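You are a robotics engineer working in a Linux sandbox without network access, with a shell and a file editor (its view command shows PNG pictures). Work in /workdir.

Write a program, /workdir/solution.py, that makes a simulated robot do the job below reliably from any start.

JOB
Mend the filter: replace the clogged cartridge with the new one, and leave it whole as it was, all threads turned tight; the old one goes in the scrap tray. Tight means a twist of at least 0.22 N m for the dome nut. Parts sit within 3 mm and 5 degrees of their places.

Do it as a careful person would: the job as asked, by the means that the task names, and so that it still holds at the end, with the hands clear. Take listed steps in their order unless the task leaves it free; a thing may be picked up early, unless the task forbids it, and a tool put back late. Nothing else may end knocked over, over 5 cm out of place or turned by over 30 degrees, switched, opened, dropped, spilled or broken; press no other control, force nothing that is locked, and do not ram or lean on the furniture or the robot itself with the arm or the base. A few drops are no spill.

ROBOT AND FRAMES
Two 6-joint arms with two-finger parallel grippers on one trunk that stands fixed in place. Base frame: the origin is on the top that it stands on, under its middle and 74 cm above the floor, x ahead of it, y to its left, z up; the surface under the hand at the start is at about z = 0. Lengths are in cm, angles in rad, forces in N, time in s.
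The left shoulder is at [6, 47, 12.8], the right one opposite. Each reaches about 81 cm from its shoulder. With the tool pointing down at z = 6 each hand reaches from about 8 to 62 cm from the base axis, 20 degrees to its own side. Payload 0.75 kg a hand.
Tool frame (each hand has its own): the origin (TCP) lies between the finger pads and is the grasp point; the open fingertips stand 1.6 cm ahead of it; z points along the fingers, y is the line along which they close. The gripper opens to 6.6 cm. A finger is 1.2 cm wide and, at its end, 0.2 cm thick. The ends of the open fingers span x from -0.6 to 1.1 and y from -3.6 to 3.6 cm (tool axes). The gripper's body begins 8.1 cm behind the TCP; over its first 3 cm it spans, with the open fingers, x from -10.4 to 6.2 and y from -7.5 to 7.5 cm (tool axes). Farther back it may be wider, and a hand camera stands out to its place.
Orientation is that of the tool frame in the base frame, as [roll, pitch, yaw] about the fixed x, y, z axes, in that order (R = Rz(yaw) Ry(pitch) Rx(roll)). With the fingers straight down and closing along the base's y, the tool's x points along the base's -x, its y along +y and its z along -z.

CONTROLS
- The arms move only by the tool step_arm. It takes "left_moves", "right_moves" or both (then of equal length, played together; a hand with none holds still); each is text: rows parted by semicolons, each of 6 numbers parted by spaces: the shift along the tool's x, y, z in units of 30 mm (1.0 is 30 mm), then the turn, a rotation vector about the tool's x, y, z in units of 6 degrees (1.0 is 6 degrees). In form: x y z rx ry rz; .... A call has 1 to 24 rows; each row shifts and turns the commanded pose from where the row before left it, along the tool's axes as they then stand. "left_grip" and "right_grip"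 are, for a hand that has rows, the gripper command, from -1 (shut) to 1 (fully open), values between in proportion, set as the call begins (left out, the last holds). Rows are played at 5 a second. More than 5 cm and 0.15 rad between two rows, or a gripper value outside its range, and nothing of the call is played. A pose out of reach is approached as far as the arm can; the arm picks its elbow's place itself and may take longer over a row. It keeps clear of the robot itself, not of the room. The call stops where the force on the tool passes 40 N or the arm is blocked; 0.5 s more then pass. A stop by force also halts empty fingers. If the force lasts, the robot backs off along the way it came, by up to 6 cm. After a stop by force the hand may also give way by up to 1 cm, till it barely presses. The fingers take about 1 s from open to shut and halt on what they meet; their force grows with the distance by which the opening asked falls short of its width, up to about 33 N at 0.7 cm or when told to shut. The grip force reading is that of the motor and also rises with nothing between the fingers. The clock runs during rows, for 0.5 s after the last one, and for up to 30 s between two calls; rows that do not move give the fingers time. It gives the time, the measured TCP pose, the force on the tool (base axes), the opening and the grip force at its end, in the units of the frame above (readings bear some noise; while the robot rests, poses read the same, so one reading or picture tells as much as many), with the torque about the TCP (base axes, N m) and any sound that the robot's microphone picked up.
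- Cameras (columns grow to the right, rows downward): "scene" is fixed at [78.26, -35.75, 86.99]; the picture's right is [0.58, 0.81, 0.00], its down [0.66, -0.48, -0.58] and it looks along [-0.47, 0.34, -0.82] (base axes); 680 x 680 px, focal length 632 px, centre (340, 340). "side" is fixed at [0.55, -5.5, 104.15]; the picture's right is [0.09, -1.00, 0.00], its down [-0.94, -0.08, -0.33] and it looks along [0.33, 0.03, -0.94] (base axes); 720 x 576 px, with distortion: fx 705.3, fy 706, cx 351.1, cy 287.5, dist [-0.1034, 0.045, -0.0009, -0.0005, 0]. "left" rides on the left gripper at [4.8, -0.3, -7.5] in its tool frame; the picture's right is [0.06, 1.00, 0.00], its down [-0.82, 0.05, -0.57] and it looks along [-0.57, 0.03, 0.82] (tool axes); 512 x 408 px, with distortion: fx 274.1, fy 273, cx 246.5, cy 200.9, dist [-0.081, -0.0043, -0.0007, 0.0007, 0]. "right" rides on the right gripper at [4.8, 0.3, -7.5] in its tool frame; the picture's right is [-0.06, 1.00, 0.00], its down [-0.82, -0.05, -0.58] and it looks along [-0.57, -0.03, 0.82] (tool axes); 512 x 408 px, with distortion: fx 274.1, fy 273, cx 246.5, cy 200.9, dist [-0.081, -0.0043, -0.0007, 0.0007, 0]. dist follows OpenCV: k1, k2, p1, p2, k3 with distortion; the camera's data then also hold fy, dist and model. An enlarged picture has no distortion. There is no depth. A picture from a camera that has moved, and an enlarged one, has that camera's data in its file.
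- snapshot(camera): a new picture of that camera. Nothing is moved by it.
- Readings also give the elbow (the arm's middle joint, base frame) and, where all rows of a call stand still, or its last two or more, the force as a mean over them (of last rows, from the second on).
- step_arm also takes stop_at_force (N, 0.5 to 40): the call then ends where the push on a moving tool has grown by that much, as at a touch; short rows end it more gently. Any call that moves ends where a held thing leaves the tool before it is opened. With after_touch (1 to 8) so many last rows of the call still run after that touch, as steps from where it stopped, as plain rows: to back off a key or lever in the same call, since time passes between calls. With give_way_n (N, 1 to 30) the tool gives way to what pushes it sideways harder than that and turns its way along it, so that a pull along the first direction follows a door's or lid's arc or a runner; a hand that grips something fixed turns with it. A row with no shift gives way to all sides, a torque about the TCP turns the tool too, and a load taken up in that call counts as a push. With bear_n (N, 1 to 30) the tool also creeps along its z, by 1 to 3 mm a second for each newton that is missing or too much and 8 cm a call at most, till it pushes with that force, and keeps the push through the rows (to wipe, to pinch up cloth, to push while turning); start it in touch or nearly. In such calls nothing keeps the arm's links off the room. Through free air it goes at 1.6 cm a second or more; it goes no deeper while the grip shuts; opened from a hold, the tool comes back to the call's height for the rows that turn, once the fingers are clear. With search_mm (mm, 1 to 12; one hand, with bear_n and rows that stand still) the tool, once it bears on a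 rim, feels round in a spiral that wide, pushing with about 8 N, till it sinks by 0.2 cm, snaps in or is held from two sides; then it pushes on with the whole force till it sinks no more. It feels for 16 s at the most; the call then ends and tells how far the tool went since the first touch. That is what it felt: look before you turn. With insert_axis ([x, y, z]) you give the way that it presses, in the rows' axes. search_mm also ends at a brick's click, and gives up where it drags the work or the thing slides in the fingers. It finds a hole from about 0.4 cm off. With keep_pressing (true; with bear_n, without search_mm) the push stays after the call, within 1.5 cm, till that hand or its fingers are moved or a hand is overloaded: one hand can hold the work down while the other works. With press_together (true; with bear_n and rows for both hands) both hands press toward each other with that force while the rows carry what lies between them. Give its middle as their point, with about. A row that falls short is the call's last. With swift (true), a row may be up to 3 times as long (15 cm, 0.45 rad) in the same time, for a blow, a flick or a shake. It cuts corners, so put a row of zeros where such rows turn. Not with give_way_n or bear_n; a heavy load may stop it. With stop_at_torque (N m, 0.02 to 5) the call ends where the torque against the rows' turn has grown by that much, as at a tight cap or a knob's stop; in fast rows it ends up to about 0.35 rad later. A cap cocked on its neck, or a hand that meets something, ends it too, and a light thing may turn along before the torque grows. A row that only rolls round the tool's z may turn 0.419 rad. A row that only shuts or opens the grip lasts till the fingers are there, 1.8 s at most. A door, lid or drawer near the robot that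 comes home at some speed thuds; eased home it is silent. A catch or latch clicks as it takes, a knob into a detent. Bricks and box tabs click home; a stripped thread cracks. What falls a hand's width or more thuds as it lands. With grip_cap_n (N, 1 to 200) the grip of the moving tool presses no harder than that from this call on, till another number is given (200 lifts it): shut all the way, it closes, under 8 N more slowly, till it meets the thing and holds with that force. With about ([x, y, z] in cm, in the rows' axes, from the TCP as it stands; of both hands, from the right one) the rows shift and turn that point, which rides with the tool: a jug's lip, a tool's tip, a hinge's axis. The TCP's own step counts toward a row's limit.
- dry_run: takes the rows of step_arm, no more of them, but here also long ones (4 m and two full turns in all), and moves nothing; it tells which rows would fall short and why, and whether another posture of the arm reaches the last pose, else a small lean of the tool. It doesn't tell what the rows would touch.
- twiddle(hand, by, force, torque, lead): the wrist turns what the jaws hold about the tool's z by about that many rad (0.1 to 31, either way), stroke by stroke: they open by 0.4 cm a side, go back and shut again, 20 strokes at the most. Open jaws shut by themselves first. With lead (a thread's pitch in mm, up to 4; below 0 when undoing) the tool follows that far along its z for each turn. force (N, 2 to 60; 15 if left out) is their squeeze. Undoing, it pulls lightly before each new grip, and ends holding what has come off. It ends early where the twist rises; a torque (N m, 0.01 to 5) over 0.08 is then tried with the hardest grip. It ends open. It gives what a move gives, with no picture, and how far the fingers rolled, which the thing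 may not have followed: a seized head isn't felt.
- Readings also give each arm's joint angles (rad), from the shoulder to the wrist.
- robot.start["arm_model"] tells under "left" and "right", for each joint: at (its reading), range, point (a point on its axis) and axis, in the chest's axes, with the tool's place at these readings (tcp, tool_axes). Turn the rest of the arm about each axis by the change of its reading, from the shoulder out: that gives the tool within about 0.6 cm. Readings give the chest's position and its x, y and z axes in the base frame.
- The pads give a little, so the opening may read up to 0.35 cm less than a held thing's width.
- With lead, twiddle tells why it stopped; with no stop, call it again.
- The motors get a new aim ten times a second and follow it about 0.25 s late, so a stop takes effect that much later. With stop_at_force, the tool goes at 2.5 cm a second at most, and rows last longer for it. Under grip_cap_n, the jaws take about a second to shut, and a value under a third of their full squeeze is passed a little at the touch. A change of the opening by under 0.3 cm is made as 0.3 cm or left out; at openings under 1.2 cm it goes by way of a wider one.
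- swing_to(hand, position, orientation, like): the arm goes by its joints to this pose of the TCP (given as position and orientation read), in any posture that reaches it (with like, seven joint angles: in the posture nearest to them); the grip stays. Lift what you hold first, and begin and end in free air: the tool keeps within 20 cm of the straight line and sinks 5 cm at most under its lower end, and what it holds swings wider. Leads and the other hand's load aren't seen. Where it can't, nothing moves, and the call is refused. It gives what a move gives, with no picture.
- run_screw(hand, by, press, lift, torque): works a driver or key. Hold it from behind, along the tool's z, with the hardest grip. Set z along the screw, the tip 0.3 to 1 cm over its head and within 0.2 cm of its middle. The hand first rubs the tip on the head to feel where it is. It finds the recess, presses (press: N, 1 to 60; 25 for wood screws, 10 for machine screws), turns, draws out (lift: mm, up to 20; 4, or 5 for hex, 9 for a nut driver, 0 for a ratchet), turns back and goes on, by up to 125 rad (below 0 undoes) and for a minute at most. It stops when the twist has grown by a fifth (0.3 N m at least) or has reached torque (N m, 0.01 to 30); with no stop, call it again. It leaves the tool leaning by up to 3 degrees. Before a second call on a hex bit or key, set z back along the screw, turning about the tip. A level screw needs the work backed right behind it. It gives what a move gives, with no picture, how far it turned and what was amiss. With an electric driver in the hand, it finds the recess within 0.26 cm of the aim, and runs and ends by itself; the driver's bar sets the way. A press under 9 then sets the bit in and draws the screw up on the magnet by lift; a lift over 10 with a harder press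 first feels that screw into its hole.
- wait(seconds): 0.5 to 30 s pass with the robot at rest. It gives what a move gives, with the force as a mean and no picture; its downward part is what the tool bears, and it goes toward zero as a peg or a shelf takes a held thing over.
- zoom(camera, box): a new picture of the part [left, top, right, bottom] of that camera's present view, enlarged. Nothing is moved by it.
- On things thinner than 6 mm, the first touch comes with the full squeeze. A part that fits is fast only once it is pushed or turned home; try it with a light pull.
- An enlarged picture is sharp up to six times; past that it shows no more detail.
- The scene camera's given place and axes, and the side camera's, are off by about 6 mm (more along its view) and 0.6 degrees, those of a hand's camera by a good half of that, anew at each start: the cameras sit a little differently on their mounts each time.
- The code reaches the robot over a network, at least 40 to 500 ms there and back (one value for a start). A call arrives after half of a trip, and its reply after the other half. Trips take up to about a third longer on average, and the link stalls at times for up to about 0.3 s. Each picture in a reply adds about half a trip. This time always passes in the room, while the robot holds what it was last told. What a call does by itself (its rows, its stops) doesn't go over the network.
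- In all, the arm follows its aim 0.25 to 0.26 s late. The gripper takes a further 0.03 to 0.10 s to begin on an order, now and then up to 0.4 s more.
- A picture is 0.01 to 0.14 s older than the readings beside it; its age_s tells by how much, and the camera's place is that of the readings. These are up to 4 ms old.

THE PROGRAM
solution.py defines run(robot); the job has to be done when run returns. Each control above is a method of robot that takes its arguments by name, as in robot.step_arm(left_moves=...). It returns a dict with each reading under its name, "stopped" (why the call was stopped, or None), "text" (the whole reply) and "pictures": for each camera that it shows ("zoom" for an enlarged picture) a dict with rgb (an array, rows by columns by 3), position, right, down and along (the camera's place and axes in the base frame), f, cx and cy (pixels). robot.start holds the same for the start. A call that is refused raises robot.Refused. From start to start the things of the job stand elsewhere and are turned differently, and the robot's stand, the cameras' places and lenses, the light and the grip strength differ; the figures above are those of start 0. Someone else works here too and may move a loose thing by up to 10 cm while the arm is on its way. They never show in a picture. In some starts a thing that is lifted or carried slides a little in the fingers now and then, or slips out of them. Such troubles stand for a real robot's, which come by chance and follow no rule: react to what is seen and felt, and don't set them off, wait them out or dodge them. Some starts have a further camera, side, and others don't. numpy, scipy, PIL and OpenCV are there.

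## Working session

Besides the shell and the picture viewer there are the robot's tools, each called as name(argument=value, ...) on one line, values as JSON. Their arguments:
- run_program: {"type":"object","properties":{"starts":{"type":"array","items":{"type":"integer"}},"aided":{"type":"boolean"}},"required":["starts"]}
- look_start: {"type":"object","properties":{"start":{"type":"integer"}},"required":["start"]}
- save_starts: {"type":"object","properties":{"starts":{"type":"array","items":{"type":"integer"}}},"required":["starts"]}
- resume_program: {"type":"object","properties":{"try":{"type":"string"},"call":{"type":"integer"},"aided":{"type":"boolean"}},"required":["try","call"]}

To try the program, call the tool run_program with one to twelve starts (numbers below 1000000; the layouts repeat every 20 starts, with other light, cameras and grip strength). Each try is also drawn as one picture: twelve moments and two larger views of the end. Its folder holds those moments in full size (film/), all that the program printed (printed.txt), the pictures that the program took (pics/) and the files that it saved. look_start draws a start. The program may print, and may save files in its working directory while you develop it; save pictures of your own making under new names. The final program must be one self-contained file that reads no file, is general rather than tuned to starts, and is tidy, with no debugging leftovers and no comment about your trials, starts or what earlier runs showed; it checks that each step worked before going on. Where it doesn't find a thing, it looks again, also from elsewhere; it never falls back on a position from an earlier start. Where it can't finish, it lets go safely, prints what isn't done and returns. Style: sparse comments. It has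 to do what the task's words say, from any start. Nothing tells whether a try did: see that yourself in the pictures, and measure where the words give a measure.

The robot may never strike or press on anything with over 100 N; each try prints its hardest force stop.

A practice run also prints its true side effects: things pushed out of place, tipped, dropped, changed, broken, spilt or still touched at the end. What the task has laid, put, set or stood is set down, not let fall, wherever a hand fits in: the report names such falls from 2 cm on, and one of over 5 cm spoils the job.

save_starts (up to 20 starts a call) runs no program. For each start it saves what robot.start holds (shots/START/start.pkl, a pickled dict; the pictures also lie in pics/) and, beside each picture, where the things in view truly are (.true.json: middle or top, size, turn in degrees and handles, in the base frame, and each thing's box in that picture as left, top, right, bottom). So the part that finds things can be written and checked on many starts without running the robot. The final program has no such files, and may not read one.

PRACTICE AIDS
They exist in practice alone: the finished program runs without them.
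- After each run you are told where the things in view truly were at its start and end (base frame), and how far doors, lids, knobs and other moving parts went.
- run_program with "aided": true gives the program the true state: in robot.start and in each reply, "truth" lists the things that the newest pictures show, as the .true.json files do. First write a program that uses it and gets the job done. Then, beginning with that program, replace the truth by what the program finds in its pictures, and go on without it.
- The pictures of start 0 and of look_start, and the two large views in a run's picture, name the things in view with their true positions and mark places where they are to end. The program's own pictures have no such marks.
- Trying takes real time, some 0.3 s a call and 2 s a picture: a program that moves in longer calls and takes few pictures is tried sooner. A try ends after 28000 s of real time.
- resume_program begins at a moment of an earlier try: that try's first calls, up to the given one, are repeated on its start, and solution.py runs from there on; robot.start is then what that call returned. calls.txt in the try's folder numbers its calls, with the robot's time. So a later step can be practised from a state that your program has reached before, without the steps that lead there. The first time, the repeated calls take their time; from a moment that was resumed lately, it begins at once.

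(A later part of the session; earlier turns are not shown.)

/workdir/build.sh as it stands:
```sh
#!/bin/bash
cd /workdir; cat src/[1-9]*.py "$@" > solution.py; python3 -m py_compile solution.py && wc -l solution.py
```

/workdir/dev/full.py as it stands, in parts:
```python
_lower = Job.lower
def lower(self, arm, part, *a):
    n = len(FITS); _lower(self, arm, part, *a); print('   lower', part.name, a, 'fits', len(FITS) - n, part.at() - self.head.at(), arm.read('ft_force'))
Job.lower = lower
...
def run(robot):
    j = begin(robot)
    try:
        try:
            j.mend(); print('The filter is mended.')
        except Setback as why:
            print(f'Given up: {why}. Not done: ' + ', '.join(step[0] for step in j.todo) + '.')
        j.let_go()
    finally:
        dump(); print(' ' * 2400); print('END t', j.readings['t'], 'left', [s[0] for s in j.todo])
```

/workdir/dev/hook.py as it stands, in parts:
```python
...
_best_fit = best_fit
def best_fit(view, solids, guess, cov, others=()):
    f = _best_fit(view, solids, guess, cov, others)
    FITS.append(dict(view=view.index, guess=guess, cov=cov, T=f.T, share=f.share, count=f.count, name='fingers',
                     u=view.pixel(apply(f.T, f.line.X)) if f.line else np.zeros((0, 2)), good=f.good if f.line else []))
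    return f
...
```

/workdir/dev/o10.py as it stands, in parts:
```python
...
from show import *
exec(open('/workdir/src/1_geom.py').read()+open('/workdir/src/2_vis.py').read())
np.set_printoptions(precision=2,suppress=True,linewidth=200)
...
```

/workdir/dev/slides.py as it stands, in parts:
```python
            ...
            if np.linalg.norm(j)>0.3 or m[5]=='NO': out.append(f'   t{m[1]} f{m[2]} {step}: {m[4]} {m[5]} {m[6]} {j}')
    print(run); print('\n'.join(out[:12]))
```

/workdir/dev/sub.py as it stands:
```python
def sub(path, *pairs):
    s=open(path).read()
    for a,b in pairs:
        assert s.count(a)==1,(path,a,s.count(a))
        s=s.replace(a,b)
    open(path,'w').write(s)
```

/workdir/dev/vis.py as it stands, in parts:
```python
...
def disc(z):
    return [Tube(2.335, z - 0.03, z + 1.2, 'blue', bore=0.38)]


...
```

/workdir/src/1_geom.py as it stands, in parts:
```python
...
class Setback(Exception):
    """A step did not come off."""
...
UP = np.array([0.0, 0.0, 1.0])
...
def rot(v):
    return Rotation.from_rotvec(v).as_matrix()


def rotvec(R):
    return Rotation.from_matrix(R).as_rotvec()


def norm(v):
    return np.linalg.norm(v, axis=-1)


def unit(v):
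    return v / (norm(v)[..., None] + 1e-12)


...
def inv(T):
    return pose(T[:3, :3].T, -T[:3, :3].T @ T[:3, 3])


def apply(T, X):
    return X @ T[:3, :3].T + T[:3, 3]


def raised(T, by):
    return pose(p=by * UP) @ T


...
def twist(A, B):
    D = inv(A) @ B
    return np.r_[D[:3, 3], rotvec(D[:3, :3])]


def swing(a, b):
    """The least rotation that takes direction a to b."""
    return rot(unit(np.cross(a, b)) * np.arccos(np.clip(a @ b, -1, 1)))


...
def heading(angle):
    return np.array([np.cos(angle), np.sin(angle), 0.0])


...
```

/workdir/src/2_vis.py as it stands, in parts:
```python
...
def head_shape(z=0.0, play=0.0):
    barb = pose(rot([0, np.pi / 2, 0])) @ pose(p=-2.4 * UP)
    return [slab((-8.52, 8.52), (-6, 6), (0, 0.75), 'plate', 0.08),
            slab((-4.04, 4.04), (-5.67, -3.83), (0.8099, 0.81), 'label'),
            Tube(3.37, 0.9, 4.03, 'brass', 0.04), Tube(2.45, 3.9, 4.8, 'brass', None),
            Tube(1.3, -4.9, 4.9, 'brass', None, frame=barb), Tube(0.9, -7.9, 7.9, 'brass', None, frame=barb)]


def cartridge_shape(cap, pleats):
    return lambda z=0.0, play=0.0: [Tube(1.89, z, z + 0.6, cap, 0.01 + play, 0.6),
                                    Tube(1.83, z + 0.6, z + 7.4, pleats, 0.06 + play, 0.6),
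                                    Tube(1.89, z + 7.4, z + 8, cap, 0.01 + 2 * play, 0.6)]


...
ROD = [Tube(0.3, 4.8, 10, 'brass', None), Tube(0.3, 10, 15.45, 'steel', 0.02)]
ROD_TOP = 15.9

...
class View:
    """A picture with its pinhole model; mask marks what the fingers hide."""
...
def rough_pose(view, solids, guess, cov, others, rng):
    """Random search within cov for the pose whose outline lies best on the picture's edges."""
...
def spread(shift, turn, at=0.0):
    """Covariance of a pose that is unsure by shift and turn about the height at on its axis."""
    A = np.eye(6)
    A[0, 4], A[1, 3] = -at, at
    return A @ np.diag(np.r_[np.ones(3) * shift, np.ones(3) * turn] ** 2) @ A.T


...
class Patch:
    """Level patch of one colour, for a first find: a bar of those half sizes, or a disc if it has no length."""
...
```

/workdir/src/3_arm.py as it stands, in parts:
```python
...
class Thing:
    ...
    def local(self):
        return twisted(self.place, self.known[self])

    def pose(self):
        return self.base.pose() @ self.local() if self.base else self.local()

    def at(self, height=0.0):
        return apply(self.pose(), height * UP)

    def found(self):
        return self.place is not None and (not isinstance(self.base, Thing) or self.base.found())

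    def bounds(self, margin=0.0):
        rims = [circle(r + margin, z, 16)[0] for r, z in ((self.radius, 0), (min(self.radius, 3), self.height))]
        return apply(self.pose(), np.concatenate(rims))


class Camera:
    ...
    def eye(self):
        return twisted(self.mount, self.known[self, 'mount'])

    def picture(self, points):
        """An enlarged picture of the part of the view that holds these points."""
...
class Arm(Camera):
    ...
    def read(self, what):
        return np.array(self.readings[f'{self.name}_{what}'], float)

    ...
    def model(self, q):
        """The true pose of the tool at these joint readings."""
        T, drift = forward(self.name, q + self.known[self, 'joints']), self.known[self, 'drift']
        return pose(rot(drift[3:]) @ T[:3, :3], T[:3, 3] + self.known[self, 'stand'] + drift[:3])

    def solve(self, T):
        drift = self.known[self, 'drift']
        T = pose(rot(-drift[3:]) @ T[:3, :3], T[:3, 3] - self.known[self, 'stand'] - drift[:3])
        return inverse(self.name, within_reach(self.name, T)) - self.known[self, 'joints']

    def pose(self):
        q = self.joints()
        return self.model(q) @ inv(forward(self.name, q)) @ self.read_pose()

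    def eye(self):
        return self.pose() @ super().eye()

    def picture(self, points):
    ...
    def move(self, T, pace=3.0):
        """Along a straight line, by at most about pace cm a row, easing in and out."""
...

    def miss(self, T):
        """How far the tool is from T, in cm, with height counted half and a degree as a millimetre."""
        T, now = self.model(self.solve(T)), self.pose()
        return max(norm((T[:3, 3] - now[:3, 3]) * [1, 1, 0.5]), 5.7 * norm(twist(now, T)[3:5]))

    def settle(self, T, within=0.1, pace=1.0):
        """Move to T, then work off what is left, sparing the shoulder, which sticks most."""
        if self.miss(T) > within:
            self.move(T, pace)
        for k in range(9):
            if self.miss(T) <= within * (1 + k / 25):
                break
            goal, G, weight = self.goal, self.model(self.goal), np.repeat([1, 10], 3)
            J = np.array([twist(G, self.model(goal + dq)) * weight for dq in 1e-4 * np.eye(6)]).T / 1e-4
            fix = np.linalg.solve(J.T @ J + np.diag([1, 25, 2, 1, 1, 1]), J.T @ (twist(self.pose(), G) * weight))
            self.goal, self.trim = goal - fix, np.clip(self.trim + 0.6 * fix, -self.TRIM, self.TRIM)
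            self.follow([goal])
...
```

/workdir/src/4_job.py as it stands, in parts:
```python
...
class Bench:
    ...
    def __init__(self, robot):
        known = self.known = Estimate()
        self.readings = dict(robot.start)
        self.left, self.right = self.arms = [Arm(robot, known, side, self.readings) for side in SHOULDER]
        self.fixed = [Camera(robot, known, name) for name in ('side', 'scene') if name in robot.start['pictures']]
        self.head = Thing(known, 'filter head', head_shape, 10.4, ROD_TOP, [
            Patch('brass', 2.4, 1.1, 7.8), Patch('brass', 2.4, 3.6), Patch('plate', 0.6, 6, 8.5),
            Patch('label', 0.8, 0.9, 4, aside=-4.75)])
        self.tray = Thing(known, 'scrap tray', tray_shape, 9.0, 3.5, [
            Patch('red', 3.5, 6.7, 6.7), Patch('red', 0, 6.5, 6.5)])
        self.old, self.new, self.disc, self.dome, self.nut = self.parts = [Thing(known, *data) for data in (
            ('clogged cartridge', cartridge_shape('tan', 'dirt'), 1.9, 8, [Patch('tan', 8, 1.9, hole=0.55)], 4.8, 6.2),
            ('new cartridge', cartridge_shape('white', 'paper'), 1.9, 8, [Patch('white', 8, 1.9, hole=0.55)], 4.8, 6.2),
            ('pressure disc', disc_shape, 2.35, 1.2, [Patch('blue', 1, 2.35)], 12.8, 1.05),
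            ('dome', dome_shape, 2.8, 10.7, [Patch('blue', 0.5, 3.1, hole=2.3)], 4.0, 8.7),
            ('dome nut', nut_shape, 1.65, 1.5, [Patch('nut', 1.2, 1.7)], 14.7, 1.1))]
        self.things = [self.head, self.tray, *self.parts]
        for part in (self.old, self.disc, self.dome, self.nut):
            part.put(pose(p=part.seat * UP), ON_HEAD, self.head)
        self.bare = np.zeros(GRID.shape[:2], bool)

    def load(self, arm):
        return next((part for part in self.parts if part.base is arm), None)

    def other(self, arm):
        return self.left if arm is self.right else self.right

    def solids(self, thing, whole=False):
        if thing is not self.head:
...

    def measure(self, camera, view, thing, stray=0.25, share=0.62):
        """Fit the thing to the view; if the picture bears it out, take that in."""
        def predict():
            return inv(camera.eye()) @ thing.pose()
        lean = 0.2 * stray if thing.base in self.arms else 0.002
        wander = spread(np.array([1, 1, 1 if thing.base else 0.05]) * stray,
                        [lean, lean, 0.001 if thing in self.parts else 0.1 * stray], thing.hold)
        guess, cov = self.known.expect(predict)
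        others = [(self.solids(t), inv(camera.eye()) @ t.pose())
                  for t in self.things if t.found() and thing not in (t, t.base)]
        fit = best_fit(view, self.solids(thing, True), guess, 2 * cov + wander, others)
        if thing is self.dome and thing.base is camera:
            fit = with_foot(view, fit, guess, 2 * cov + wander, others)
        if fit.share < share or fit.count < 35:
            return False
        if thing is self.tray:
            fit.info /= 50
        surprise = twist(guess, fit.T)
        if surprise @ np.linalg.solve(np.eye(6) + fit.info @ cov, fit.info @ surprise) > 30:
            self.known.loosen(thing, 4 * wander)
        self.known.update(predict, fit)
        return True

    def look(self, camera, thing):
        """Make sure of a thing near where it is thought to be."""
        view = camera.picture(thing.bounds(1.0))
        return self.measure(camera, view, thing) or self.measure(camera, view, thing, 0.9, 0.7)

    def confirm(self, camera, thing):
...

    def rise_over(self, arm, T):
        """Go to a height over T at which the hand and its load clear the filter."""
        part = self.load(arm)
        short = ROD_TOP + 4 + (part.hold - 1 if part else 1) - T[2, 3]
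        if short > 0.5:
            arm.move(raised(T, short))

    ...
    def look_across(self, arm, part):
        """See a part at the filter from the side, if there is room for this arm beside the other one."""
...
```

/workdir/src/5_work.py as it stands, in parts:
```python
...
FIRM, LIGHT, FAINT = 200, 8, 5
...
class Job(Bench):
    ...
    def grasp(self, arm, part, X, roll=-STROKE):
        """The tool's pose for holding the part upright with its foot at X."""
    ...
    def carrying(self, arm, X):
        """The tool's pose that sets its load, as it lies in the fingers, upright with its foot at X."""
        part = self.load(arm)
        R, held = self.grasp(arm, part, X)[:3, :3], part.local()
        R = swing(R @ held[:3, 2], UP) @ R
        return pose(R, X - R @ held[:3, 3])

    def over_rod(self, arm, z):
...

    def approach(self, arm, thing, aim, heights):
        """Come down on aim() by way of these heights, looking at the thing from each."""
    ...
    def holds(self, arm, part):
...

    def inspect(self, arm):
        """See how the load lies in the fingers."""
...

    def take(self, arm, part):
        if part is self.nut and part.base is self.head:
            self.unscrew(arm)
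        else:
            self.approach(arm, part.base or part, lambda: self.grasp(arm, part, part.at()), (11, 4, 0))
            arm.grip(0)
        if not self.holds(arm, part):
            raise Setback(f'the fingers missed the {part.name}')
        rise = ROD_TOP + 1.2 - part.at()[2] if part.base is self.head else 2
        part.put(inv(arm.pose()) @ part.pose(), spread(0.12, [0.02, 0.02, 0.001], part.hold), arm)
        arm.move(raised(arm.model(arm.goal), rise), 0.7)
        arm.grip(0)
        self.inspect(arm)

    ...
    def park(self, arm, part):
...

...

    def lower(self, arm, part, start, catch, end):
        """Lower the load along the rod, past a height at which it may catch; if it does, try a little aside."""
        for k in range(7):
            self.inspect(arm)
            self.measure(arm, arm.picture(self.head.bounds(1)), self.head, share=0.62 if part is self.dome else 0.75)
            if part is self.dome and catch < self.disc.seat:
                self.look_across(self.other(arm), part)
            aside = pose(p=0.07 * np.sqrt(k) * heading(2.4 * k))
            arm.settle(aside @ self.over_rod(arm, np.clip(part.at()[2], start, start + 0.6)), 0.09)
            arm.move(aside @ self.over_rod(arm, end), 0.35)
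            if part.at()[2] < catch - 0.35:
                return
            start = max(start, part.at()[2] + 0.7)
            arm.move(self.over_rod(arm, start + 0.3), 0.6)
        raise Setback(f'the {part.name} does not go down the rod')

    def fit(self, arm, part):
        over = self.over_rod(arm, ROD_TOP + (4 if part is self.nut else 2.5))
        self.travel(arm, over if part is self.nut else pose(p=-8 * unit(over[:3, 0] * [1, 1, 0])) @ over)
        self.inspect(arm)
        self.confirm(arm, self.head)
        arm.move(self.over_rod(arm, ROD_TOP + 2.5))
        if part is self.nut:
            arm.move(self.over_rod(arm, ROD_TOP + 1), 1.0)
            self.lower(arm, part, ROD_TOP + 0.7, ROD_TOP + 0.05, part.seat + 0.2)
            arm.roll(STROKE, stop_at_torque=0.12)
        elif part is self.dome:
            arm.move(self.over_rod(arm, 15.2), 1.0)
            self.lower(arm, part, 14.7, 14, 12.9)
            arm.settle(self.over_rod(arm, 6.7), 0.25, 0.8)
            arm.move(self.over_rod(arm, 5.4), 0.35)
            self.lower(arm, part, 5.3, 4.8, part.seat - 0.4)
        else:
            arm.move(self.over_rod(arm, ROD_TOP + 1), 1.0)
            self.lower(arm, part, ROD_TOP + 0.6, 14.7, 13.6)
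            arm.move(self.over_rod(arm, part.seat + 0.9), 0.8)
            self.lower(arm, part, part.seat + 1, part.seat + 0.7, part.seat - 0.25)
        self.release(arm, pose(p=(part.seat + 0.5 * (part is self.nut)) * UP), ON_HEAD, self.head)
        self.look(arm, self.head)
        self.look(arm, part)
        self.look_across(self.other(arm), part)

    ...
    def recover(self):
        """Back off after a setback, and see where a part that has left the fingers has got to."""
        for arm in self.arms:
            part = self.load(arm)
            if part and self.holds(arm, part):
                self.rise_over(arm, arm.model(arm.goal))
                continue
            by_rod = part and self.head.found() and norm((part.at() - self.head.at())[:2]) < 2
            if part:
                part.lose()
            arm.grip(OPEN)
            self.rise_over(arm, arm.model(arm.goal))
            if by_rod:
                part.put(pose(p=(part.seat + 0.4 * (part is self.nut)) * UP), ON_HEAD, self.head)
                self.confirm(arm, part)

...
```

View /workdir/my/s78.png

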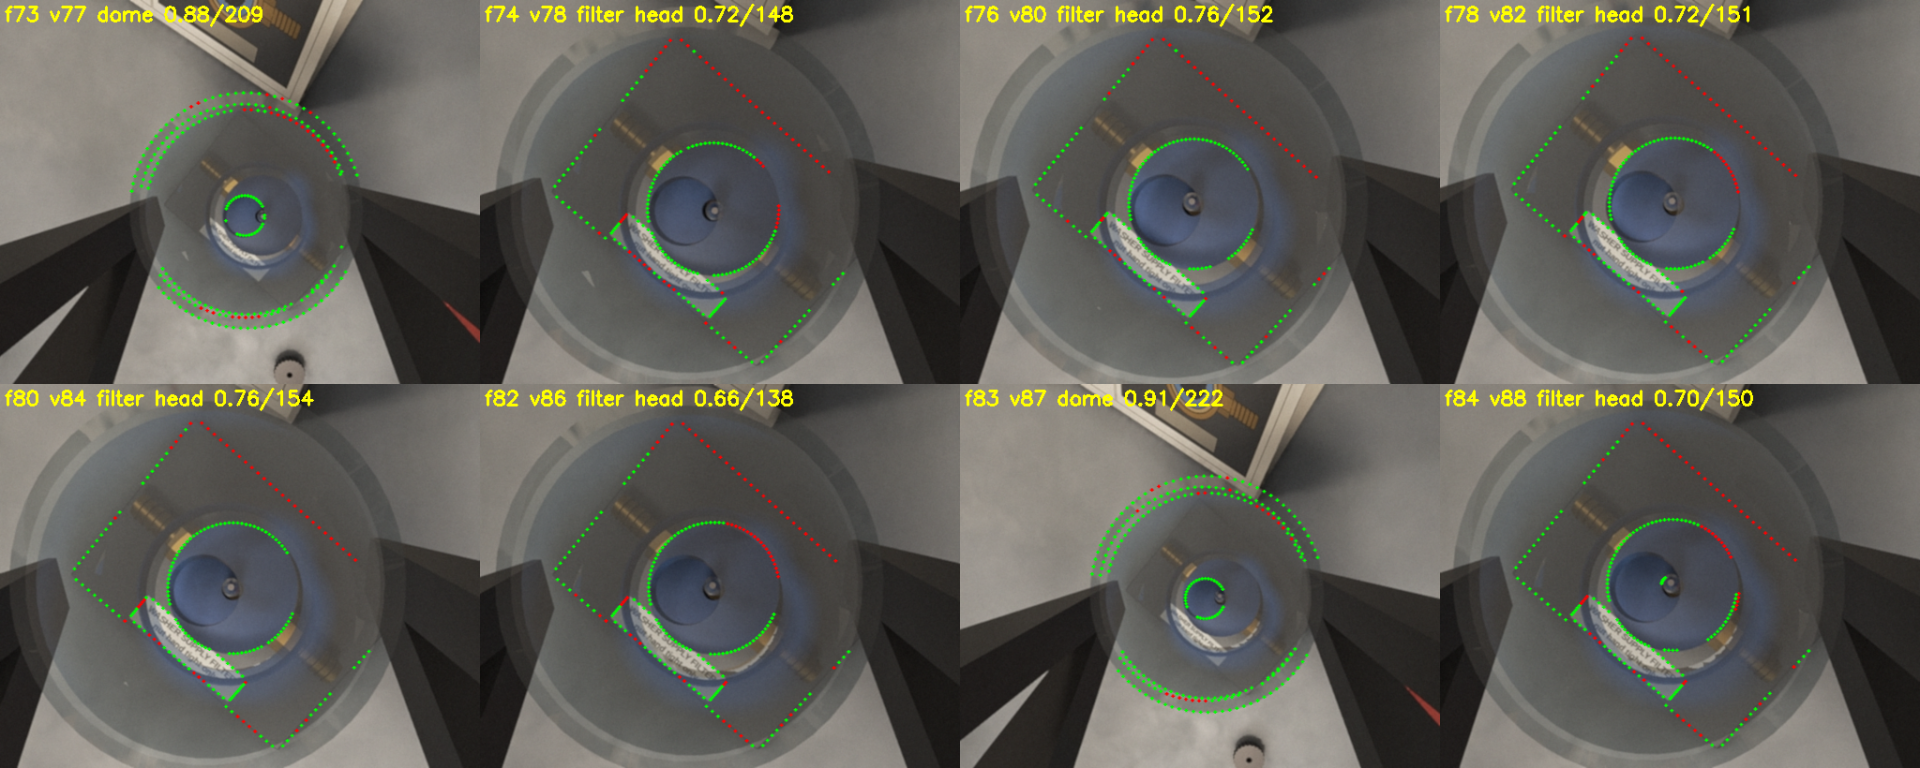

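```bash
cd /workdir && python3 - <<'EOF'
import sys; sys.path.insert(0,'dev')
from sub import sub
sub('src/2_vis.py',
('''def best_fit(view, solids, guess, cov, others=()):
    rng = np.random.default_rng(0)
    starts = [guess] + [rough_pose(view, solids, guess, cov, others, rng) for _ in range(3)]
''','''def best_fit(view, solids, guess, cov, others=(), hunches=()):
    rng = np.random.default_rng(0)
    starts = [guess, *hunches] + [rough_pose(view, solids, guess, cov, others, rng) for _ in range(3)]
    starts += [rough_pose(view, solids, T, cov / 9, others, rng) for T in hunches]
'''))
sub('src/3_arm.py',
('''    def miss(self, T):
        """How far the tool is from T, in cm, with height counted half and a degree as a millimetre."""
        T, now = self.model(self.solve(T)), self.pose()
        return max(norm((T[:3, 3] - now[:3, 3]) * [1, 1, 0.5]), 5.7 * norm(twist(now, T)[3:5]))

    def settle(self, T, within=0.1, pace=1.0):
        """Move to T, then work off what is left, sparing the shoulder, which sticks most."""
        if self.miss(T) > within:
            self.move(T, pace)
        for k in range(9):
            if self.miss(T) <= within * (1 + k / 25):
                break
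            goal, G, weight = self.goal, self.model(self.goal), np.repeat([1, 10], 3)
            J = np.array([twist(G, self.model(goal + dq)) * weight for dq in 1e-4 * np.eye(6)]).T / 1e-4
            fix = np.linalg.solve(J.T @ J + np.diag([1, 25, 2, 1, 1, 1]), J.T @ (twist(self.pose(), G) * weight))
''','''    def miss(self, T, tip):
        """How far the tip is off with the tool meant for T, with height counted half and a degree as a millimetre."""
        T, now = self.model(self.solve(T)) @ tip, self.pose() @ tip
        return max(norm((T[:3, 3] - now[:3, 3]) * [1, 1, 0.5]), 5.7 * norm(twist(now, T)[3:5]))

    def settle(self, T, within=0.1, pace=1.0, tip=np.eye(4)):
        """Move to T, then work off what is left, sparing the shoulder, which sticks most."""
        if self.miss(T, tip) > within:
            self.move(T, pace)
        for k in range(9):
            if self.miss(T, tip) <= within * (1 + k / 25):
                break
            goal, G, weight = self.goal, self.model(self.goal) @ tip, np.repeat([1, 10], 3)
            J = np.array([twist(G, self.model(goal + dq) @ tip) * weight for dq in 1e-4 * np.eye(6)]).T / 1e-4
            error = twist(self.pose() @ tip, G) * weight
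            fix = np.linalg.solve(J.T @ J + np.diag([1, 25, 2, 1, 1, 1]), J.T @ error)
'''))
sub('src/4_job.py',
("[Patch('tan', 8, 1.9, hole=0.55)], 4.8, 6.2)","[Patch('tan', 8, 1.9, hole=0.55)], 4.8, 5.3)"),
("[Patch('white', 8, 1.9, hole=0.55)], 4.8, 6.2)","[Patch('white', 8, 1.9, hole=0.55)], 4.8, 5.3)"),
("4.0, 8.7)","4.0, 7.0)"),
('''        fit = best_fit(view, self.solids(thing, True), guess, 2 * cov + wander, others)
''','''        slides = np.arange(0.6, 3.5 * stray, 0.6) if thing.base is camera and stray > 0.5 else []
        hunches = [guess @ pose(p=-slide * UP) for slide in slides]
        fit = best_fit(view, self.solids(thing, True), guess, 2 * cov + wander, others, hunches)
'''),
('''        view = camera.picture(thing.bounds(1.0))
        return self.measure(camera, view, thing) or self.measure(camera, view, thing, 0.9, 0.7)
''','''        view, share = camera.picture(thing.bounds(1.0)), 0.85 if thing.base is camera else 0.62
        return self.measure(camera, view, thing, 0.25, share) or self.measure(camera, view, thing, 0.9, 0.7)
'''),
('''        short = ROD_TOP + 4 + (part.hold - 1 if part else 1) - T[2, 3]
''','''        short = ROD_TOP + (2.2 + arm.pose()[2, 3] - part.at()[2] if part else 5) - T[2, 3]
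'''))
sub('src/5_work.py',
('''        R = swing(R @ held[:3, 2], UP) @ R
        return pose(R, X - R @ held[:3, 3])
''','''        upright = rotvec(swing(R @ held[:3, 2], UP))
        R = rot(unit(upright) * min(norm(upright), 0.07 * (part.height + 1))) @ R
        return pose(R, X - R @ held[:3, 3])

    def askew(self, arm, part):
        """Whether the load has turned or slid so far that it is better taken anew."""
        meant = inv(self.grasp(arm, part, self.head.at())) @ pose(p=self.head.at())
        off = apply(meant, part.hold * UP) - apply(part.local(), part.hold * UP)
        return norm(meant[:3, 2] - part.local()[:3, 2]) > 0.22 or norm(off) > 1.3
'''),
('''            self.approach(arm, part.base or part, lambda: self.grasp(arm, part, part.at()), (11, 4, 0))
''','''            clear = max(4, part.height - part.hold + 2)
            self.approach(arm, part.base or part, lambda: self.grasp(arm, part, part.at()), (clear + 6, clear, 0))
'''),
('''    def lower(self, arm, part, start, catch, end):
        """Lower the load along the rod, past a height at which it may catch; if it does, try a little aside."""
        for k in range(7):
            self.inspect(arm)
            self.measure(arm, arm.picture(self.head.bounds(1)), self.head, share=0.62 if part is self.dome else 0.75)
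            if part is self.dome and catch < self.disc.seat:
                self.look_across(self.other(arm), part)
            aside = pose(p=0.07 * np.sqrt(k) * heading(2.4 * k))
            arm.settle(aside @ self.over_rod(arm, np.clip(part.at()[2], start, start + 0.6)), 0.09)
            arm.move(aside @ self.over_rod(arm, end), 0.35)
            if part.at()[2] < catch - 0.35:
                return
            start = max(start, part.at()[2] + 0.7)
            arm.move(self.over_rod(arm, start + 0.3), 0.6)
        raise Setback(f'the {part.name} does not go down the rod')
''','''    def lower(self, arm, part, catch):
        """Lower the load along the rod, past a height at which it may catch; if it does, try a little aside."""
        for k in range(8):
            arm.move(self.over_rod(arm, catch + 0.7), 0.6)
            if k and part is self.dome and catch < self.disc.seat:
                self.look_across(self.other(arm), part)
            self.inspect(arm)
            if self.askew(arm, part):
                raise Setback(f'the {part.name} has shifted in the fingers')
            self.measure(arm, arm.picture(self.head.bounds(1)), self.head, share=0.62 if part is self.dome else 0.75)
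            aside = pose(p=0.025 * k * heading(2.4 * k))
            arm.settle(aside @ self.over_rod(arm, catch + 0.4), 0.075, tip=part.local())
            arm.move(aside @ self.over_rod(arm, catch - 1.1), 0.35)
            if part.at()[2] < catch - 0.35:
                return
        raise Setback(f'the {part.name} does not go down the rod')
'''),
('''            arm.move(self.over_rod(arm, ROD_TOP + 1), 1.0)
            self.lower(arm, part, ROD_TOP + 0.7, ROD_TOP + 0.05, part.seat + 0.2)
''','''            self.lower(arm, part, ROD_TOP + 0.05)
'''),
('''            arm.move(self.over_rod(arm, 15.2), 1.0)
            self.lower(arm, part, 14.7, 14, 12.9)
            arm.settle(self.over_rod(arm, 6.7), 0.25, 0.8)
            arm.move(self.over_rod(arm, 5.4), 0.35)
            self.lower(arm, part, 5.3, 4.8, part.seat - 0.4)
        else:
            arm.move(self.over_rod(arm, ROD_TOP + 1), 1.0)
            self.lower(arm, part, ROD_TOP + 0.6, 14.7, 13.6)
            arm.move(self.over_rod(arm, part.seat + 0.9), 0.8)
            self.lower(arm, part, part.seat + 1, part.seat + 0.7, part.seat - 0.25)
''','''            self.lower(arm, part, self.disc.seat + self.disc.height)
            arm.settle(self.over_rod(arm, 6.5), 0.17, 0.8, part.local() @ pose(p=part.height * UP))
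            self.lower(arm, part, self.new.seat)
        else:
            self.lower(arm, part, ROD_TOP)
            self.lower(arm, part, ROD_STEP)
            if part is self.new:
                self.lower(arm, part, part.seat + 0.7)
            arm.move(self.over_rod(arm, part.seat - 0.35), 0.35)
'''),
('''            if part and self.holds(arm, part):
                self.rise_over(arm, arm.model(arm.goal))
                continue
''','''            if part and self.holds(arm, part):
                self.look(arm, part)
                self.rise_over(arm, arm.model(arm.goal), 0.8)
                if self.head.found() and self.askew(arm, part):
                    self.park(arm, part)
                continue
'''))
sub('src/4_job.py',('''    def rise_over(self, arm, T):''','''    def rise_over(self, arm, T, pace=3.0):'''),('''            arm.move(raised(T, short))''','''            arm.move(raised(T, short), pace)'''))
sub('src/2_vis.py',('ROD_TOP = 15.9','ROD_TOP, ROD_STEP = 15.9, 14.55'))
sub('dev/hook.py',('''def best_fit(view, solids, guess, cov, others=()):
    f = _best_fit(view, solids, guess, cov, others)
''','''_with_foot = with_foot
def with_foot(view, top, guess, cov, others):
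    FITS.pop(); return note(view, guess, cov, _with_foot(view, top, guess, cov, others))
def best_fit(view, solids, guess, cov, *a):
    return note(view, guess, cov, _best_fit(view, solids, guess, cov, *a))
def note(view, guess, cov, f):
'''),
('''    n = len(FITS); _lower(self, arm, part, *a); print('   lower', part.name, a, 'fits', len(FITS) - n,''','''    n = len(FITS); _lower(self, arm, part, *a); print('   lower', part.name, np.array(a), 'tries', len({f['view'] for f in FITS[n:] if f['name'] == part.name and VIEWS[f['view']]['cam'] == arm.name}),'''))
EOF
cat > dev/sum.sh <<'EOF'
#!/bin/bash
for r in "$@"; do echo "== $r"; grep -E "ANCHOR|FIRM|Setback|Given|SOUND|lower|Error|Traceback|left the tool|force" runs/$r/printed.txt | grep -v "tries 1 " | cut -c1-${W:-120} | head -${N:-14}; done
EOF
cat > dev/o11.py <<'EOF'
import sys,time; sys.path.insert(0,'/workdir/dev')
from show import *
exec(open('/workdir/src/1_geom.py').read()+open('/workdir/src/2_vis.py').read())
np.set_printoptions(precision=2,suppress=True,linewidth=200)
SH={'filter head':lambda:head_shape()+ROD,'scrap tray':tray_shape,'clogged cartridge':cartridge_shape('tan','dirt'),'new cartridge':cartridge_shape('white','paper'),'pressure disc':disc_shape,'dome':dome_shape,'dome nut':nut_shape}
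for run,i,hold in (('023_start41',22,8.7),('023_start76',63,1.05),('023_start76',67,1.05)):
    d=load(run); f=d['fits'][i]; v=d['views'][f['view']]; view=View(v['pic']); view.mask=v['mask']
    others=[(SH[n](),T) for n,(b,T) in f['state'].items() if n!=f['name']]
    cov=f['cov']+spread(0.9,[.18,.18,.001],hold); t=time.time()
    g=best_fit(view,SH[f['name']](),f['guess'],cov,others,[f['guess']@pose(p=-s*UP) for s in np.arange(.6,3.15,.6)])
    print(g.share,twist(f['guess'],g.T),time.time()-t)
    if f['name']=='dome':
        g=with_foot(view,g,f['guess'],cov,others); print(g.share,twist(f['guess'],g.T))
EOF
python3 dev/o11.py
```

```text
0.92 [-0.04  0.33 -2.18  0.   -0.04 -0.  ] 1.2510647773742676
0.8326086956521739 [-0.33  0.32 -2.21  0.   -0.01 -0.  ]
0.9664429530201343 [-0.16 -0.22  0.1  -0.23  0.17 -0.  ] 0.6697402000427246
0.8611111111111112 [ 0.   -0.01 -0.18 -0.4   0.26 -0.  ] 0.7526249885559082Traceback (most recent call last):
  File "<stdin>", line 147, in <module>
  File "/workdir/dev/sub.py", line 4, in sub
    assert s.count(a)==1,(path,a,s.count(a))
           ^^^^^^^^^^^^^
AssertionError: ('dev/hook.py', "    n = len(FITS); _lower(self, arm, part, *a); print('   lower', part.name, a, 'fits', len(FITS) - n,", 0)
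```

```bash
cd /workdir && python3 - <<'EOF'
import sys; sys.path.insert(0,'dev')
from sub import sub
sub('dev/hook.py',('''def best_fit(view, solids, guess, cov, others=()):
    f = _best_fit(view, solids, guess, cov, others)
''','''_with_foot = with_foot
def with_foot(view, top, guess, cov, others):
    FITS.pop(); return note(view, guess, cov, _with_foot(view, top, guess, cov, others))
def best_fit(view, solids, guess, cov, *a):
    return note(view, guess, cov, _best_fit(view, solids, guess, cov, *a))
def note(view, guess, cov, f):
'''))
sub('dev/full.py',
('''    n = len(FITS); _lower(self, arm, part, *a); print('   lower', part.name, a, 'fits', len(FITS) - n,''','''    n = len(FITS); _lower(self, arm, part, *a); print('   lower', part.name, np.array(a), 'tries', len({f['view'] for f in FITS[n:] if f['name'] == part.name and VIEWS[f['view']]['cam'] == arm.name}),'''),
("print(' ' * 2400); ","print('\\n' * 2400); "))
sub('src/4_job.py',('''        slides = np.arange(0.6, 3.5 * stray, 0.6) if thing.base is camera and stray > 0.5 else []
        hunches = [guess @ pose(p=-slide * UP) for slide in slides]
''','''        hunches = slips(guess, thing.hold) if thing.base is camera and stray > 0.5 else []
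'''))
sub('src/2_vis.py',('''def with_foot(''','''def slips(T, hold):
    """Poses in the hand camera that a load takes by sliding down or by swivelling between the pads."""
    pinch = pose(p=apply(T, hold * UP))
    return ([T @ pose(p=-slide * UP) for slide in np.arange(0.6, 3.1, 0.6)]
            + [pinch @ pose(rot([turn, 0, 0])) @ inv(pinch) @ T for turn in (-0.6, -0.3, 0.3, 0.6)])


def with_foot('''))
EOF
./build.sh dev/hook.py dev/full.py && python3 -c "import solution"
```

```text
1400 solution.py
```

run_program(starts=[41,76,78,80,83,85,87,90,92,94,97,101], aided=true)

```text
start 41: the program ran to its end; ended at 865 s after 408 calls; force stops 0; side effects: none; picture: runs/024_start41/film.png
truly, at the start (base frame, cm): filter head middle [31.5, -1.8, 8.0], turned -94.0 degrees; new cartridge middle [27.0, 18.9, 4.0], turned -121.0 degrees; pressure disc middle [31.5, -1.8, 13.4], turned -94.0 degrees; filter dome middle [31.5, -1.8, 9.4], turned -94.0 degrees; dome nut middle [31.5, -1.8, 15.4], turned -94.0 degrees; clogged cartridge middle [31.5, -1.8, 8.8], turned -94.0 degrees; scrap top [30.9, -21.3, 0.4], turned -91.0 degrees; scrap tray middle [30.9, -21.3, 1.8], turned -91.0 degrees; filter leaflet middle [54.0, 30.7, 13.3], turned -91.0 degrees
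truly, at the end (base frame, cm): filter head middle [32.4, -2.8, 8.0], turned -102.0 degrees; new cartridge middle [32.4, -2.8, 8.8], turned -139.0 degrees; pressure disc middle [32.4, -2.8, 13.4], turned -97.0 degrees; filter dome middle [32.4, -2.8, 9.4], turned -97.0 degrees; dome nut middle [32.4, -2.8, 15.4], turned -6.0 degrees; clogged cartridge middle [30.8, -21.2, 4.4], turned -109.0 degrees; scrap top [30.9, -21.3, 0.4], turned -91.0 degrees; filter leaflet middle [54.0, 30.7, 13.3], turned -91.0 degrees; scrap tray middle [30.9, -21.3, 1.8], turned -91.0 degrees
ome nut local [ 0.    0.   14.69] true rel [0.  0.  7.4]
The filter is mended.










































































































































































































































































































































































































































































































































































































































































































































































































































































































































































































































































































































































































































































































































































































































































































































































































































































































































































































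






















































































































































































































































































































































































































































































































































































































































































END t 864.8 left []

start 76: the program ran to its end; ended at 1052 s after 591 calls; force stops 0; side effects: none; picture: runs/024_start76/film.png
truly, at the start (base frame, cm): filter head middle [37.1, 0.3, 8.0], turned -102.0 degrees; new cartridge middle [31.7, 23.5, 4.0], turned -118.0 degrees; pressure disc middle [37.1, 0.3, 13.4], turned -102.0 degrees; filter dome middle [37.1, 0.3, 9.4], turned -102.0 degrees; dome nut middle [37.1, 0.3, 15.4], turned -102.0 degrees; clogged cartridge middle [37.1, 0.3, 8.8], turned -102.0 degrees; scrap top [38.4, -21.9, 0.4], turned -69.0 degrees; scrap tray middle [38.4, -21.9, 1.8], turned -69.0 degrees; filter leaflet middle [59.1, 32.4, 13.3], turned -90.0 degrees
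truly, at the end (base frame, cm): filter head middle [37.1, 0.3, 8.0], turned -102.0 degrees; new cartridge middle [37.2, 0.4, 8.8], turned -133.0 degrees; pressure disc middle [37.1, 0.4, 13.4], turned -105.0 degrees; filter dome middle [37.1, 0.4, 9.4], turned -62.0 degrees; dome nut middle [37.1, 0.3, 15.4], turned 36.0 degrees; clogged cartridge middle [38.4, -22.0, 4.4], turned -120.0 degrees; scrap top [38.4, -21.9, 0.4], turned -69.0 degrees; scrap tray middle [38.4, -21.9, 1.8], turned -69.0 degrees; filter leaflet middle [59.1, 32.4, 13.3], turned -90.0 degrees
me nut local [ 0.    0.   14.69] true rel [0.  0.  7.4]
The filter is mended.















































































































































































































































































































































































































































































































































































































































































































































































































































































































































































































































































































































































































































































































































































































































































































































































































































































































































































































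

















































































































































































































































































































































































































































































































































































































































































END t 1051.9 left []

start 78: the program ran to its end; ended at 891 s after 435 calls; force stops 0; side effects: none; picture: runs/024_start78/film.png
truly, at the start (base frame, cm): filter head middle [36.1, -0.3, 8.0], turned -97.0 degrees; new cartridge middle [31.1, 13.7, 4.0], turned -70.0 degrees; pressure disc middle [36.1, -0.3, 13.4], turned -97.0 degrees; filter dome middle [36.1, -0.3, 9.4], turned -97.0 degrees; dome nut middle [36.1, -0.3, 15.4], turned -97.0 degrees; clogged cartridge middle [36.1, -0.3, 8.8], turned -97.0 degrees; scrap top [40.9, -27.5, 0.4], turned -108.0 degrees; scrap tray middle [40.9, -27.5, 1.8], turned -108.0 degrees; filter leaflet middle [55.1, 24.2, 13.3], turned -88.0 degrees
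truly, at the end (base frame, cm): filter head middle [36.1, -0.3, 8.0], turned -97.0 degrees; new cartridge middle [36.1, -0.4, 8.8], turned -75.0 degrees; pressure disc middle [36.0, -0.3, 13.4], turned -95.0 degrees; filter dome middle [36.1, -0.3, 9.4], turned -91.0 degrees; dome nut middle [36.1, -0.3, 15.4], turned 34.0 degrees; clogged cartridge middle [40.6, -27.5, 4.4], turned -126.0 degrees; scrap top [40.9, -27.5, 0.4], turned -108.0 degrees; scrap tray middle [40.9, -27.5, 1.8], turned -108.0 degrees; filter leaflet middle [55.1, 24.2, 13.3], turned -88.0 degrees
ome nut local [ 0.    0.   14.69] true rel [0.  0.  7.4]
The filter is mended.










































































































































































































































































































































































































































































































































































































































































































































































































































































































































































































































































































































































































































































































































































































































































































































































































































































































































































































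






















































































































































































































































































































































































































































































































































































































































































END t 890.6 left []

start 80: the program ran to its end; ended at 912 s after 437 calls; force stops 0; side effects: none; picture: runs/024_start80/film.png
truly, at the start (base frame, cm): filter head middle [36.6, -4.2, 8.0], turned -110.0 degrees; new cartridge middle [33.8, 13.0, 4.0], turned -73.0 degrees; pressure disc middle [36.6, -4.2, 13.4], turned -110.0 degrees; filter dome middle [36.6, -4.2, 9.4], turned -110.0 degrees; dome nut middle [36.6, -4.2, 15.4], turned -110.0 degrees; clogged cartridge middle [36.6, -4.2, 8.8], turned -110.0 degrees; scrap top [37.0, -33.3, 0.4], turned -116.0 degrees; scrap tray middle [37.0, -33.3, 1.8], turned -116.0 degrees; filter leaflet middle [58.0, 17.3, 13.3], turned -93.0 degrees
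truly, at the end (base frame, cm): filter head middle [36.6, -4.2, 8.0], turned -110.0 degrees; new cartridge middle [36.6, -4.2, 8.8], turned -83.0 degrees; pressure disc middle [36.6, -4.1, 13.4], turned -112.0 degrees; filter dome middle [36.7, -4.1, 9.4], turned -111.0 degrees; dome nut middle [36.6, -4.2, 15.4], turned -11.0 degrees; clogged cartridge middle [37.1, -33.1, 4.4], turned -140.0 degrees; scrap top [37.0, -33.3, 0.4], turned -116.0 degrees; scrap tray middle [37.0, -33.3, 1.8], turned -116.0 degrees; filter leaflet middle [58.0, 17.3, 13.3], turned -93.0 degrees
ome nut local [ 0.    0.   14.68] true rel [0.  0.  7.4]
The filter is mended.






































































































































































































































































































































































































































































































































































































































































































































































































































































































































































































































































































































































































































































































































































































































































































































































































































































































































































































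


























































































































































































































































































































































































































































































































































































































































































END t 912.3 left []

start 83: the program ran to its end; ended at 818 s after 464 calls; force stops 0; side effects: none; picture: runs/024_start83/film.png
truly, at the start (base frame, cm): filter head middle [34.6, 0.0, 8.0], turned -96.0 degrees; new cartridge middle [33.5, 20.9, 4.0], turned -96.0 degrees; pressure disc middle [34.6, 0.0, 13.4], turned -96.0 degrees; filter dome middle [34.6, 0.0, 9.4], turned -96.0 degrees; dome nut middle [34.6, 0.0, 15.4], turned -96.0 degrees; clogged cartridge middle [34.6, 0.0, 8.8], turned -96.0 degrees; scrap top [39.0, -21.4, 0.4], turned -100.0 degrees; scrap tray middle [39.0, -21.4, 1.8], turned -100.0 degrees; filter leaflet middle [52.2, 33.5, 13.3], turned -97.0 degrees
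truly, at the end (base frame, cm): filter head middle [34.6, 0.0, 8.0], turned -96.0 degrees; new cartridge middle [34.6, 0.0, 8.8], turned -112.0 degrees; pressure disc middle [34.6, 0.1, 13.4], turned -116.0 degrees; filter dome middle [34.6, 0.0, 9.4], turned -99.0 degrees; dome nut middle [34.6, 0.0, 15.4], turned 6.0 degrees; clogged cartridge middle [39.3, -21.3, 4.4], turned -117.0 degrees; scrap top [39.0, -21.4, 0.4], turned -100.0 degrees; filter leaflet middle [52.2, 33.5, 13.3], turned -97.0 degrees; scrap tray middle [39.0, -21.4, 1.8], turned -100.0 degrees
ome nut local [ 0.    0.   14.68] true rel [0.  0.  7.4]
The filter is mended.














































































































































































































































































































































































































































































































































































































































































































































































































































































































































































































































































































































































































































































































































































































































































































































































































































































































































































































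


















































































































































































































































































































































































































































































































































































































































































END t 817.7 left []

start 85: the program ran to its end; ended at 803 s after 422 calls; force stops 0; side effects: none; picture: runs/024_start85/film.png
truly, at the start (base frame, cm): filter head middle [22.0, 1.5, 8.0], turned -110.0 degrees; new cartridge middle [17.0, 18.6, 4.0], turned -73.0 degrees; pressure disc middle [22.0, 1.5, 13.4], turned -110.0 degrees; filter dome middle [22.0, 1.5, 9.4], turned -110.0 degrees; dome nut middle [22.0, 1.5, 15.4], turned -110.0 degrees; clogged cartridge middle [22.0, 1.5, 8.8], turned -110.0 degrees; scrap top [16.3, -25.4, 0.4], turned -107.0 degrees; filter leaflet middle [43.8, 30.3, 13.3], turned -93.0 degrees; scrap tray middle [16.3, -25.4, 1.8], turned -107.0 degrees
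truly, at the end (base frame, cm): filter head middle [21.9, 1.5, 8.0], turned -111.0 degrees; new cartridge middle [22.0, 1.4, 8.8], turned -75.0 degrees; pressure disc middle [21.9, 1.4, 13.4], turned -106.0 degrees; filter dome middle [21.9, 1.5, 9.4], turned -110.0 degrees; dome nut middle [21.9, 1.5, 15.4], turned -6.0 degrees; clogged cartridge middle [15.9, -26.1, 4.4], turned -118.0 degrees; scrap top [16.3, -25.4, 0.4], turned -107.0 degrees; filter leaflet middle [43.8, 30.3, 13.3], turned -93.0 degrees; scrap tray middle [16.3, -25.4, 1.8], turned -107.0 degrees
ome nut local [ 0.    0.   14.68] true rel [0.  0.  7.4]
The filter is mended.












































































































































































































































































































































































































































































































































































































































































































































































































































































































































































































































































































































































































































































































































































































































































































































































































































































































































































































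




















































































































































































































































































































































































































































































































































































































































































END t 803.0 left []

start 87: the program ran to its end; ended at 845 s after 475 calls; force stops 0; side effects: none; picture: runs/024_start87/film.png
truly, at the start (base frame, cm): filter head middle [37.7, 5.6, 8.0], turned -69.0 degrees; new cartridge middle [32.5, 23.4, 4.0], turned -68.0 degrees; pressure disc middle [37.7, 5.6, 13.4], turned -69.0 degrees; filter dome middle [37.7, 5.6, 9.4], turned -69.0 degrees; dome nut middle [37.7, 5.6, 15.4], turned -69.0 degrees; clogged cartridge middle [37.7, 5.6, 8.8], turned -69.0 degrees; scrap top [31.1, -22.6, 0.4], turned -82.0 degrees; scrap tray middle [31.1, -22.6, 1.8], turned -82.0 degrees; filter leaflet middle [58.5, 30.6, 13.3], turned -89.0 degrees
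truly, at the end (base frame, cm): filter head middle [37.7, 5.6, 8.0], turned -69.0 degrees; new cartridge middle [37.8, 5.6, 8.8], turned -78.0 degrees; pressure disc middle [37.8, 5.6, 13.4], turned -67.0 degrees; filter dome middle [37.8, 5.5, 9.4], turned -69.0 degrees; dome nut middle [37.7, 5.6, 15.4], turned 23.0 degrees; clogged cartridge middle [31.3, -22.5, 4.4], turned -83.0 degrees; scrap top [31.1, -22.6, 0.4], turned -82.0 degrees; scrap tray middle [31.1, -22.6, 1.8], turned -82.0 degrees; filter leaflet middle [58.5, 30.6, 13.3], turned -89.0 degrees
ome nut local [ 0.    0.   14.69] true rel [0.  0.  7.4]
The filter is mended.


















































































































































































































































































































































































































































































































































































































































































































































































































































































































































































































































































































































































































































































































































































































































































































































































































































































































































































































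














































































































































































































































































































































































































































































































































































































































































END t 844.9 left []

start 90: the program ran to its end; ended at 784 s after 443 calls; force stops 0; side effects: none; picture: runs/024_start90/film.png
truly, at the start (base frame, cm): filter head middle [26.9, 12.8, 8.0], turned -86.0 degrees; new cartridge middle [21.7, 27.0, 4.0], turned -101.0 degrees; pressure disc middle [26.9, 12.8, 13.4], turned -86.0 degrees; filter dome middle [26.9, 12.8, 9.4], turned -86.0 degrees; dome nut middle [26.9, 12.8, 15.4], turned -86.0 degrees; clogged cartridge middle [26.9, 12.8, 8.8], turned -86.0 degrees; scrap top [23.3, -21.2, 0.4], turned -88.0 degrees; filter leaflet middle [47.8, 30.2, 13.3], turned -95.0 degrees; scrap tray middle [23.3, -21.2, 1.8], turned -88.0 degrees
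truly, at the end (base frame, cm): filter head middle [26.9, 12.9, 8.0], turned -86.0 degrees; new cartridge middle [27.0, 12.8, 8.8], turned -109.0 degrees; pressure disc middle [26.9, 12.8, 13.4], turned -88.0 degrees; filter dome middle [26.9, 12.9, 9.4], turned -89.0 degrees; dome nut middle [26.9, 12.9, 15.4], turned 14.0 degrees; clogged cartridge middle [23.5, -21.0, 4.4], turned -100.0 degrees; scrap top [23.3, -21.2, 0.4], turned -88.0 degrees; filter leaflet middle [47.8, 30.2, 13.3], turned -95.0 degrees; scrap tray middle [23.3, -21.2, 1.8], turned -88.0 degrees
ome nut local [ 0.    0.   14.69] true rel [0.  0.  7.4]
The filter is mended.











































































































































































































































































































































































































































































































































































































































































































































































































































































































































































































































































































































































































































































































































































































































































































































































































































































































































































































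





















































































































































































































































































































































































































































































































































































































































































END t 783.6 left []

start 92: the program ran to its end; ended at 788 s after 445 calls; force stops 0; side effects: none; picture: runs/024_start92/film.png
truly, at the start (base frame, cm): filter head middle [38.4, 2.6, 8.0], turned -100.0 degrees; new cartridge middle [33.6, 22.9, 4.0], turned -128.0 degrees; pressure disc middle [38.4, 2.6, 13.4], turned -100.0 degrees; filter dome middle [38.4, 2.6, 9.4], turned -100.0 degrees; dome nut middle [38.4, 2.6, 15.4], turned -100.0 degrees; clogged cartridge middle [38.4, 2.6, 8.8], turned -100.0 degrees; scrap top [36.0, -24.0, 0.4], turned -87.0 degrees; scrap tray middle [36.0, -24.0, 1.8], turned -87.0 degrees; filter leaflet middle [58.4, 24.2, 13.3], turned -92.0 degrees
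truly, at the end (base frame, cm): filter head middle [38.4, 2.6, 8.0], turned -100.0 degrees; new cartridge middle [38.5, 2.5, 8.8], turned -140.0 degrees; pressure disc middle [38.4, 2.6, 13.4], turned -99.0 degrees; filter dome middle [38.4, 2.6, 9.4], turned -92.0 degrees; dome nut middle [38.4, 2.6, 15.4], turned 10.0 degrees; clogged cartridge middle [35.9, -24.1, 4.4], turned -118.0 degrees; scrap top [36.0, -24.0, 0.4], turned -87.0 degrees; scrap tray middle [36.0, -24.0, 1.8], turned -87.0 degrees; filter leaflet middle [58.4, 24.2, 13.3], turned -92.0 degrees
ome nut local [ 0.    0.   14.67] true rel [0.  0.  7.4]
The filter is mended.















































































































































































































































































































































































































































































































































































































































































































































































































































































































































































































































































































































































































































































































































































































































































































































































































































































































































































































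

















































































































































































































































































































































































































































































































































































































































































END t 788.0 left []

start 94: the program ran to its end; ended at 755 s after 419 calls; force stops 0; side effects: none; picture: runs/024_start94/film.png
truly, at the start (base frame, cm): filter head middle [20.9, 2.8, 8.0], turned -87.0 degrees; new cartridge middle [17.8, 17.6, 4.0], turned -104.0 degrees; pressure disc middle [20.9, 2.8, 13.4], turned -87.0 degrees; filter dome middle [20.9, 2.8, 9.4], turned -87.0 degrees; dome nut middle [20.9, 2.8, 15.4], turned -87.0 degrees; clogged cartridge middle [20.9, 2.8, 8.8], turned -87.0 degrees; scrap top [23.6, -31.0, 0.4], turned -93.0 degrees; filter leaflet middle [40.8, 23.8, 13.3], turned -84.0 degrees; scrap tray middle [23.6, -31.0, 1.8], turned -93.0 degrees
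truly, at the end (base frame, cm): filter head middle [20.9, 2.8, 8.0], turned -87.0 degrees; new cartridge middle [20.9, 2.7, 8.8], turned -106.0 degrees; pressure disc middle [20.8, 2.8, 13.4], turned -87.0 degrees; filter dome middle [20.9, 2.8, 9.4], turned -88.0 degrees; dome nut middle [20.9, 2.8, 15.4], turned 1.0 degrees; clogged cartridge middle [23.9, -32.2, 4.4], turned -120.0 degrees; scrap top [23.6, -31.0, 0.4], turned -93.0 degrees; filter leaflet middle [40.8, 23.8, 13.3], turned -84.0 degrees; scrap tray middle [23.6, -31.0, 1.8], turned -93.0 degrees
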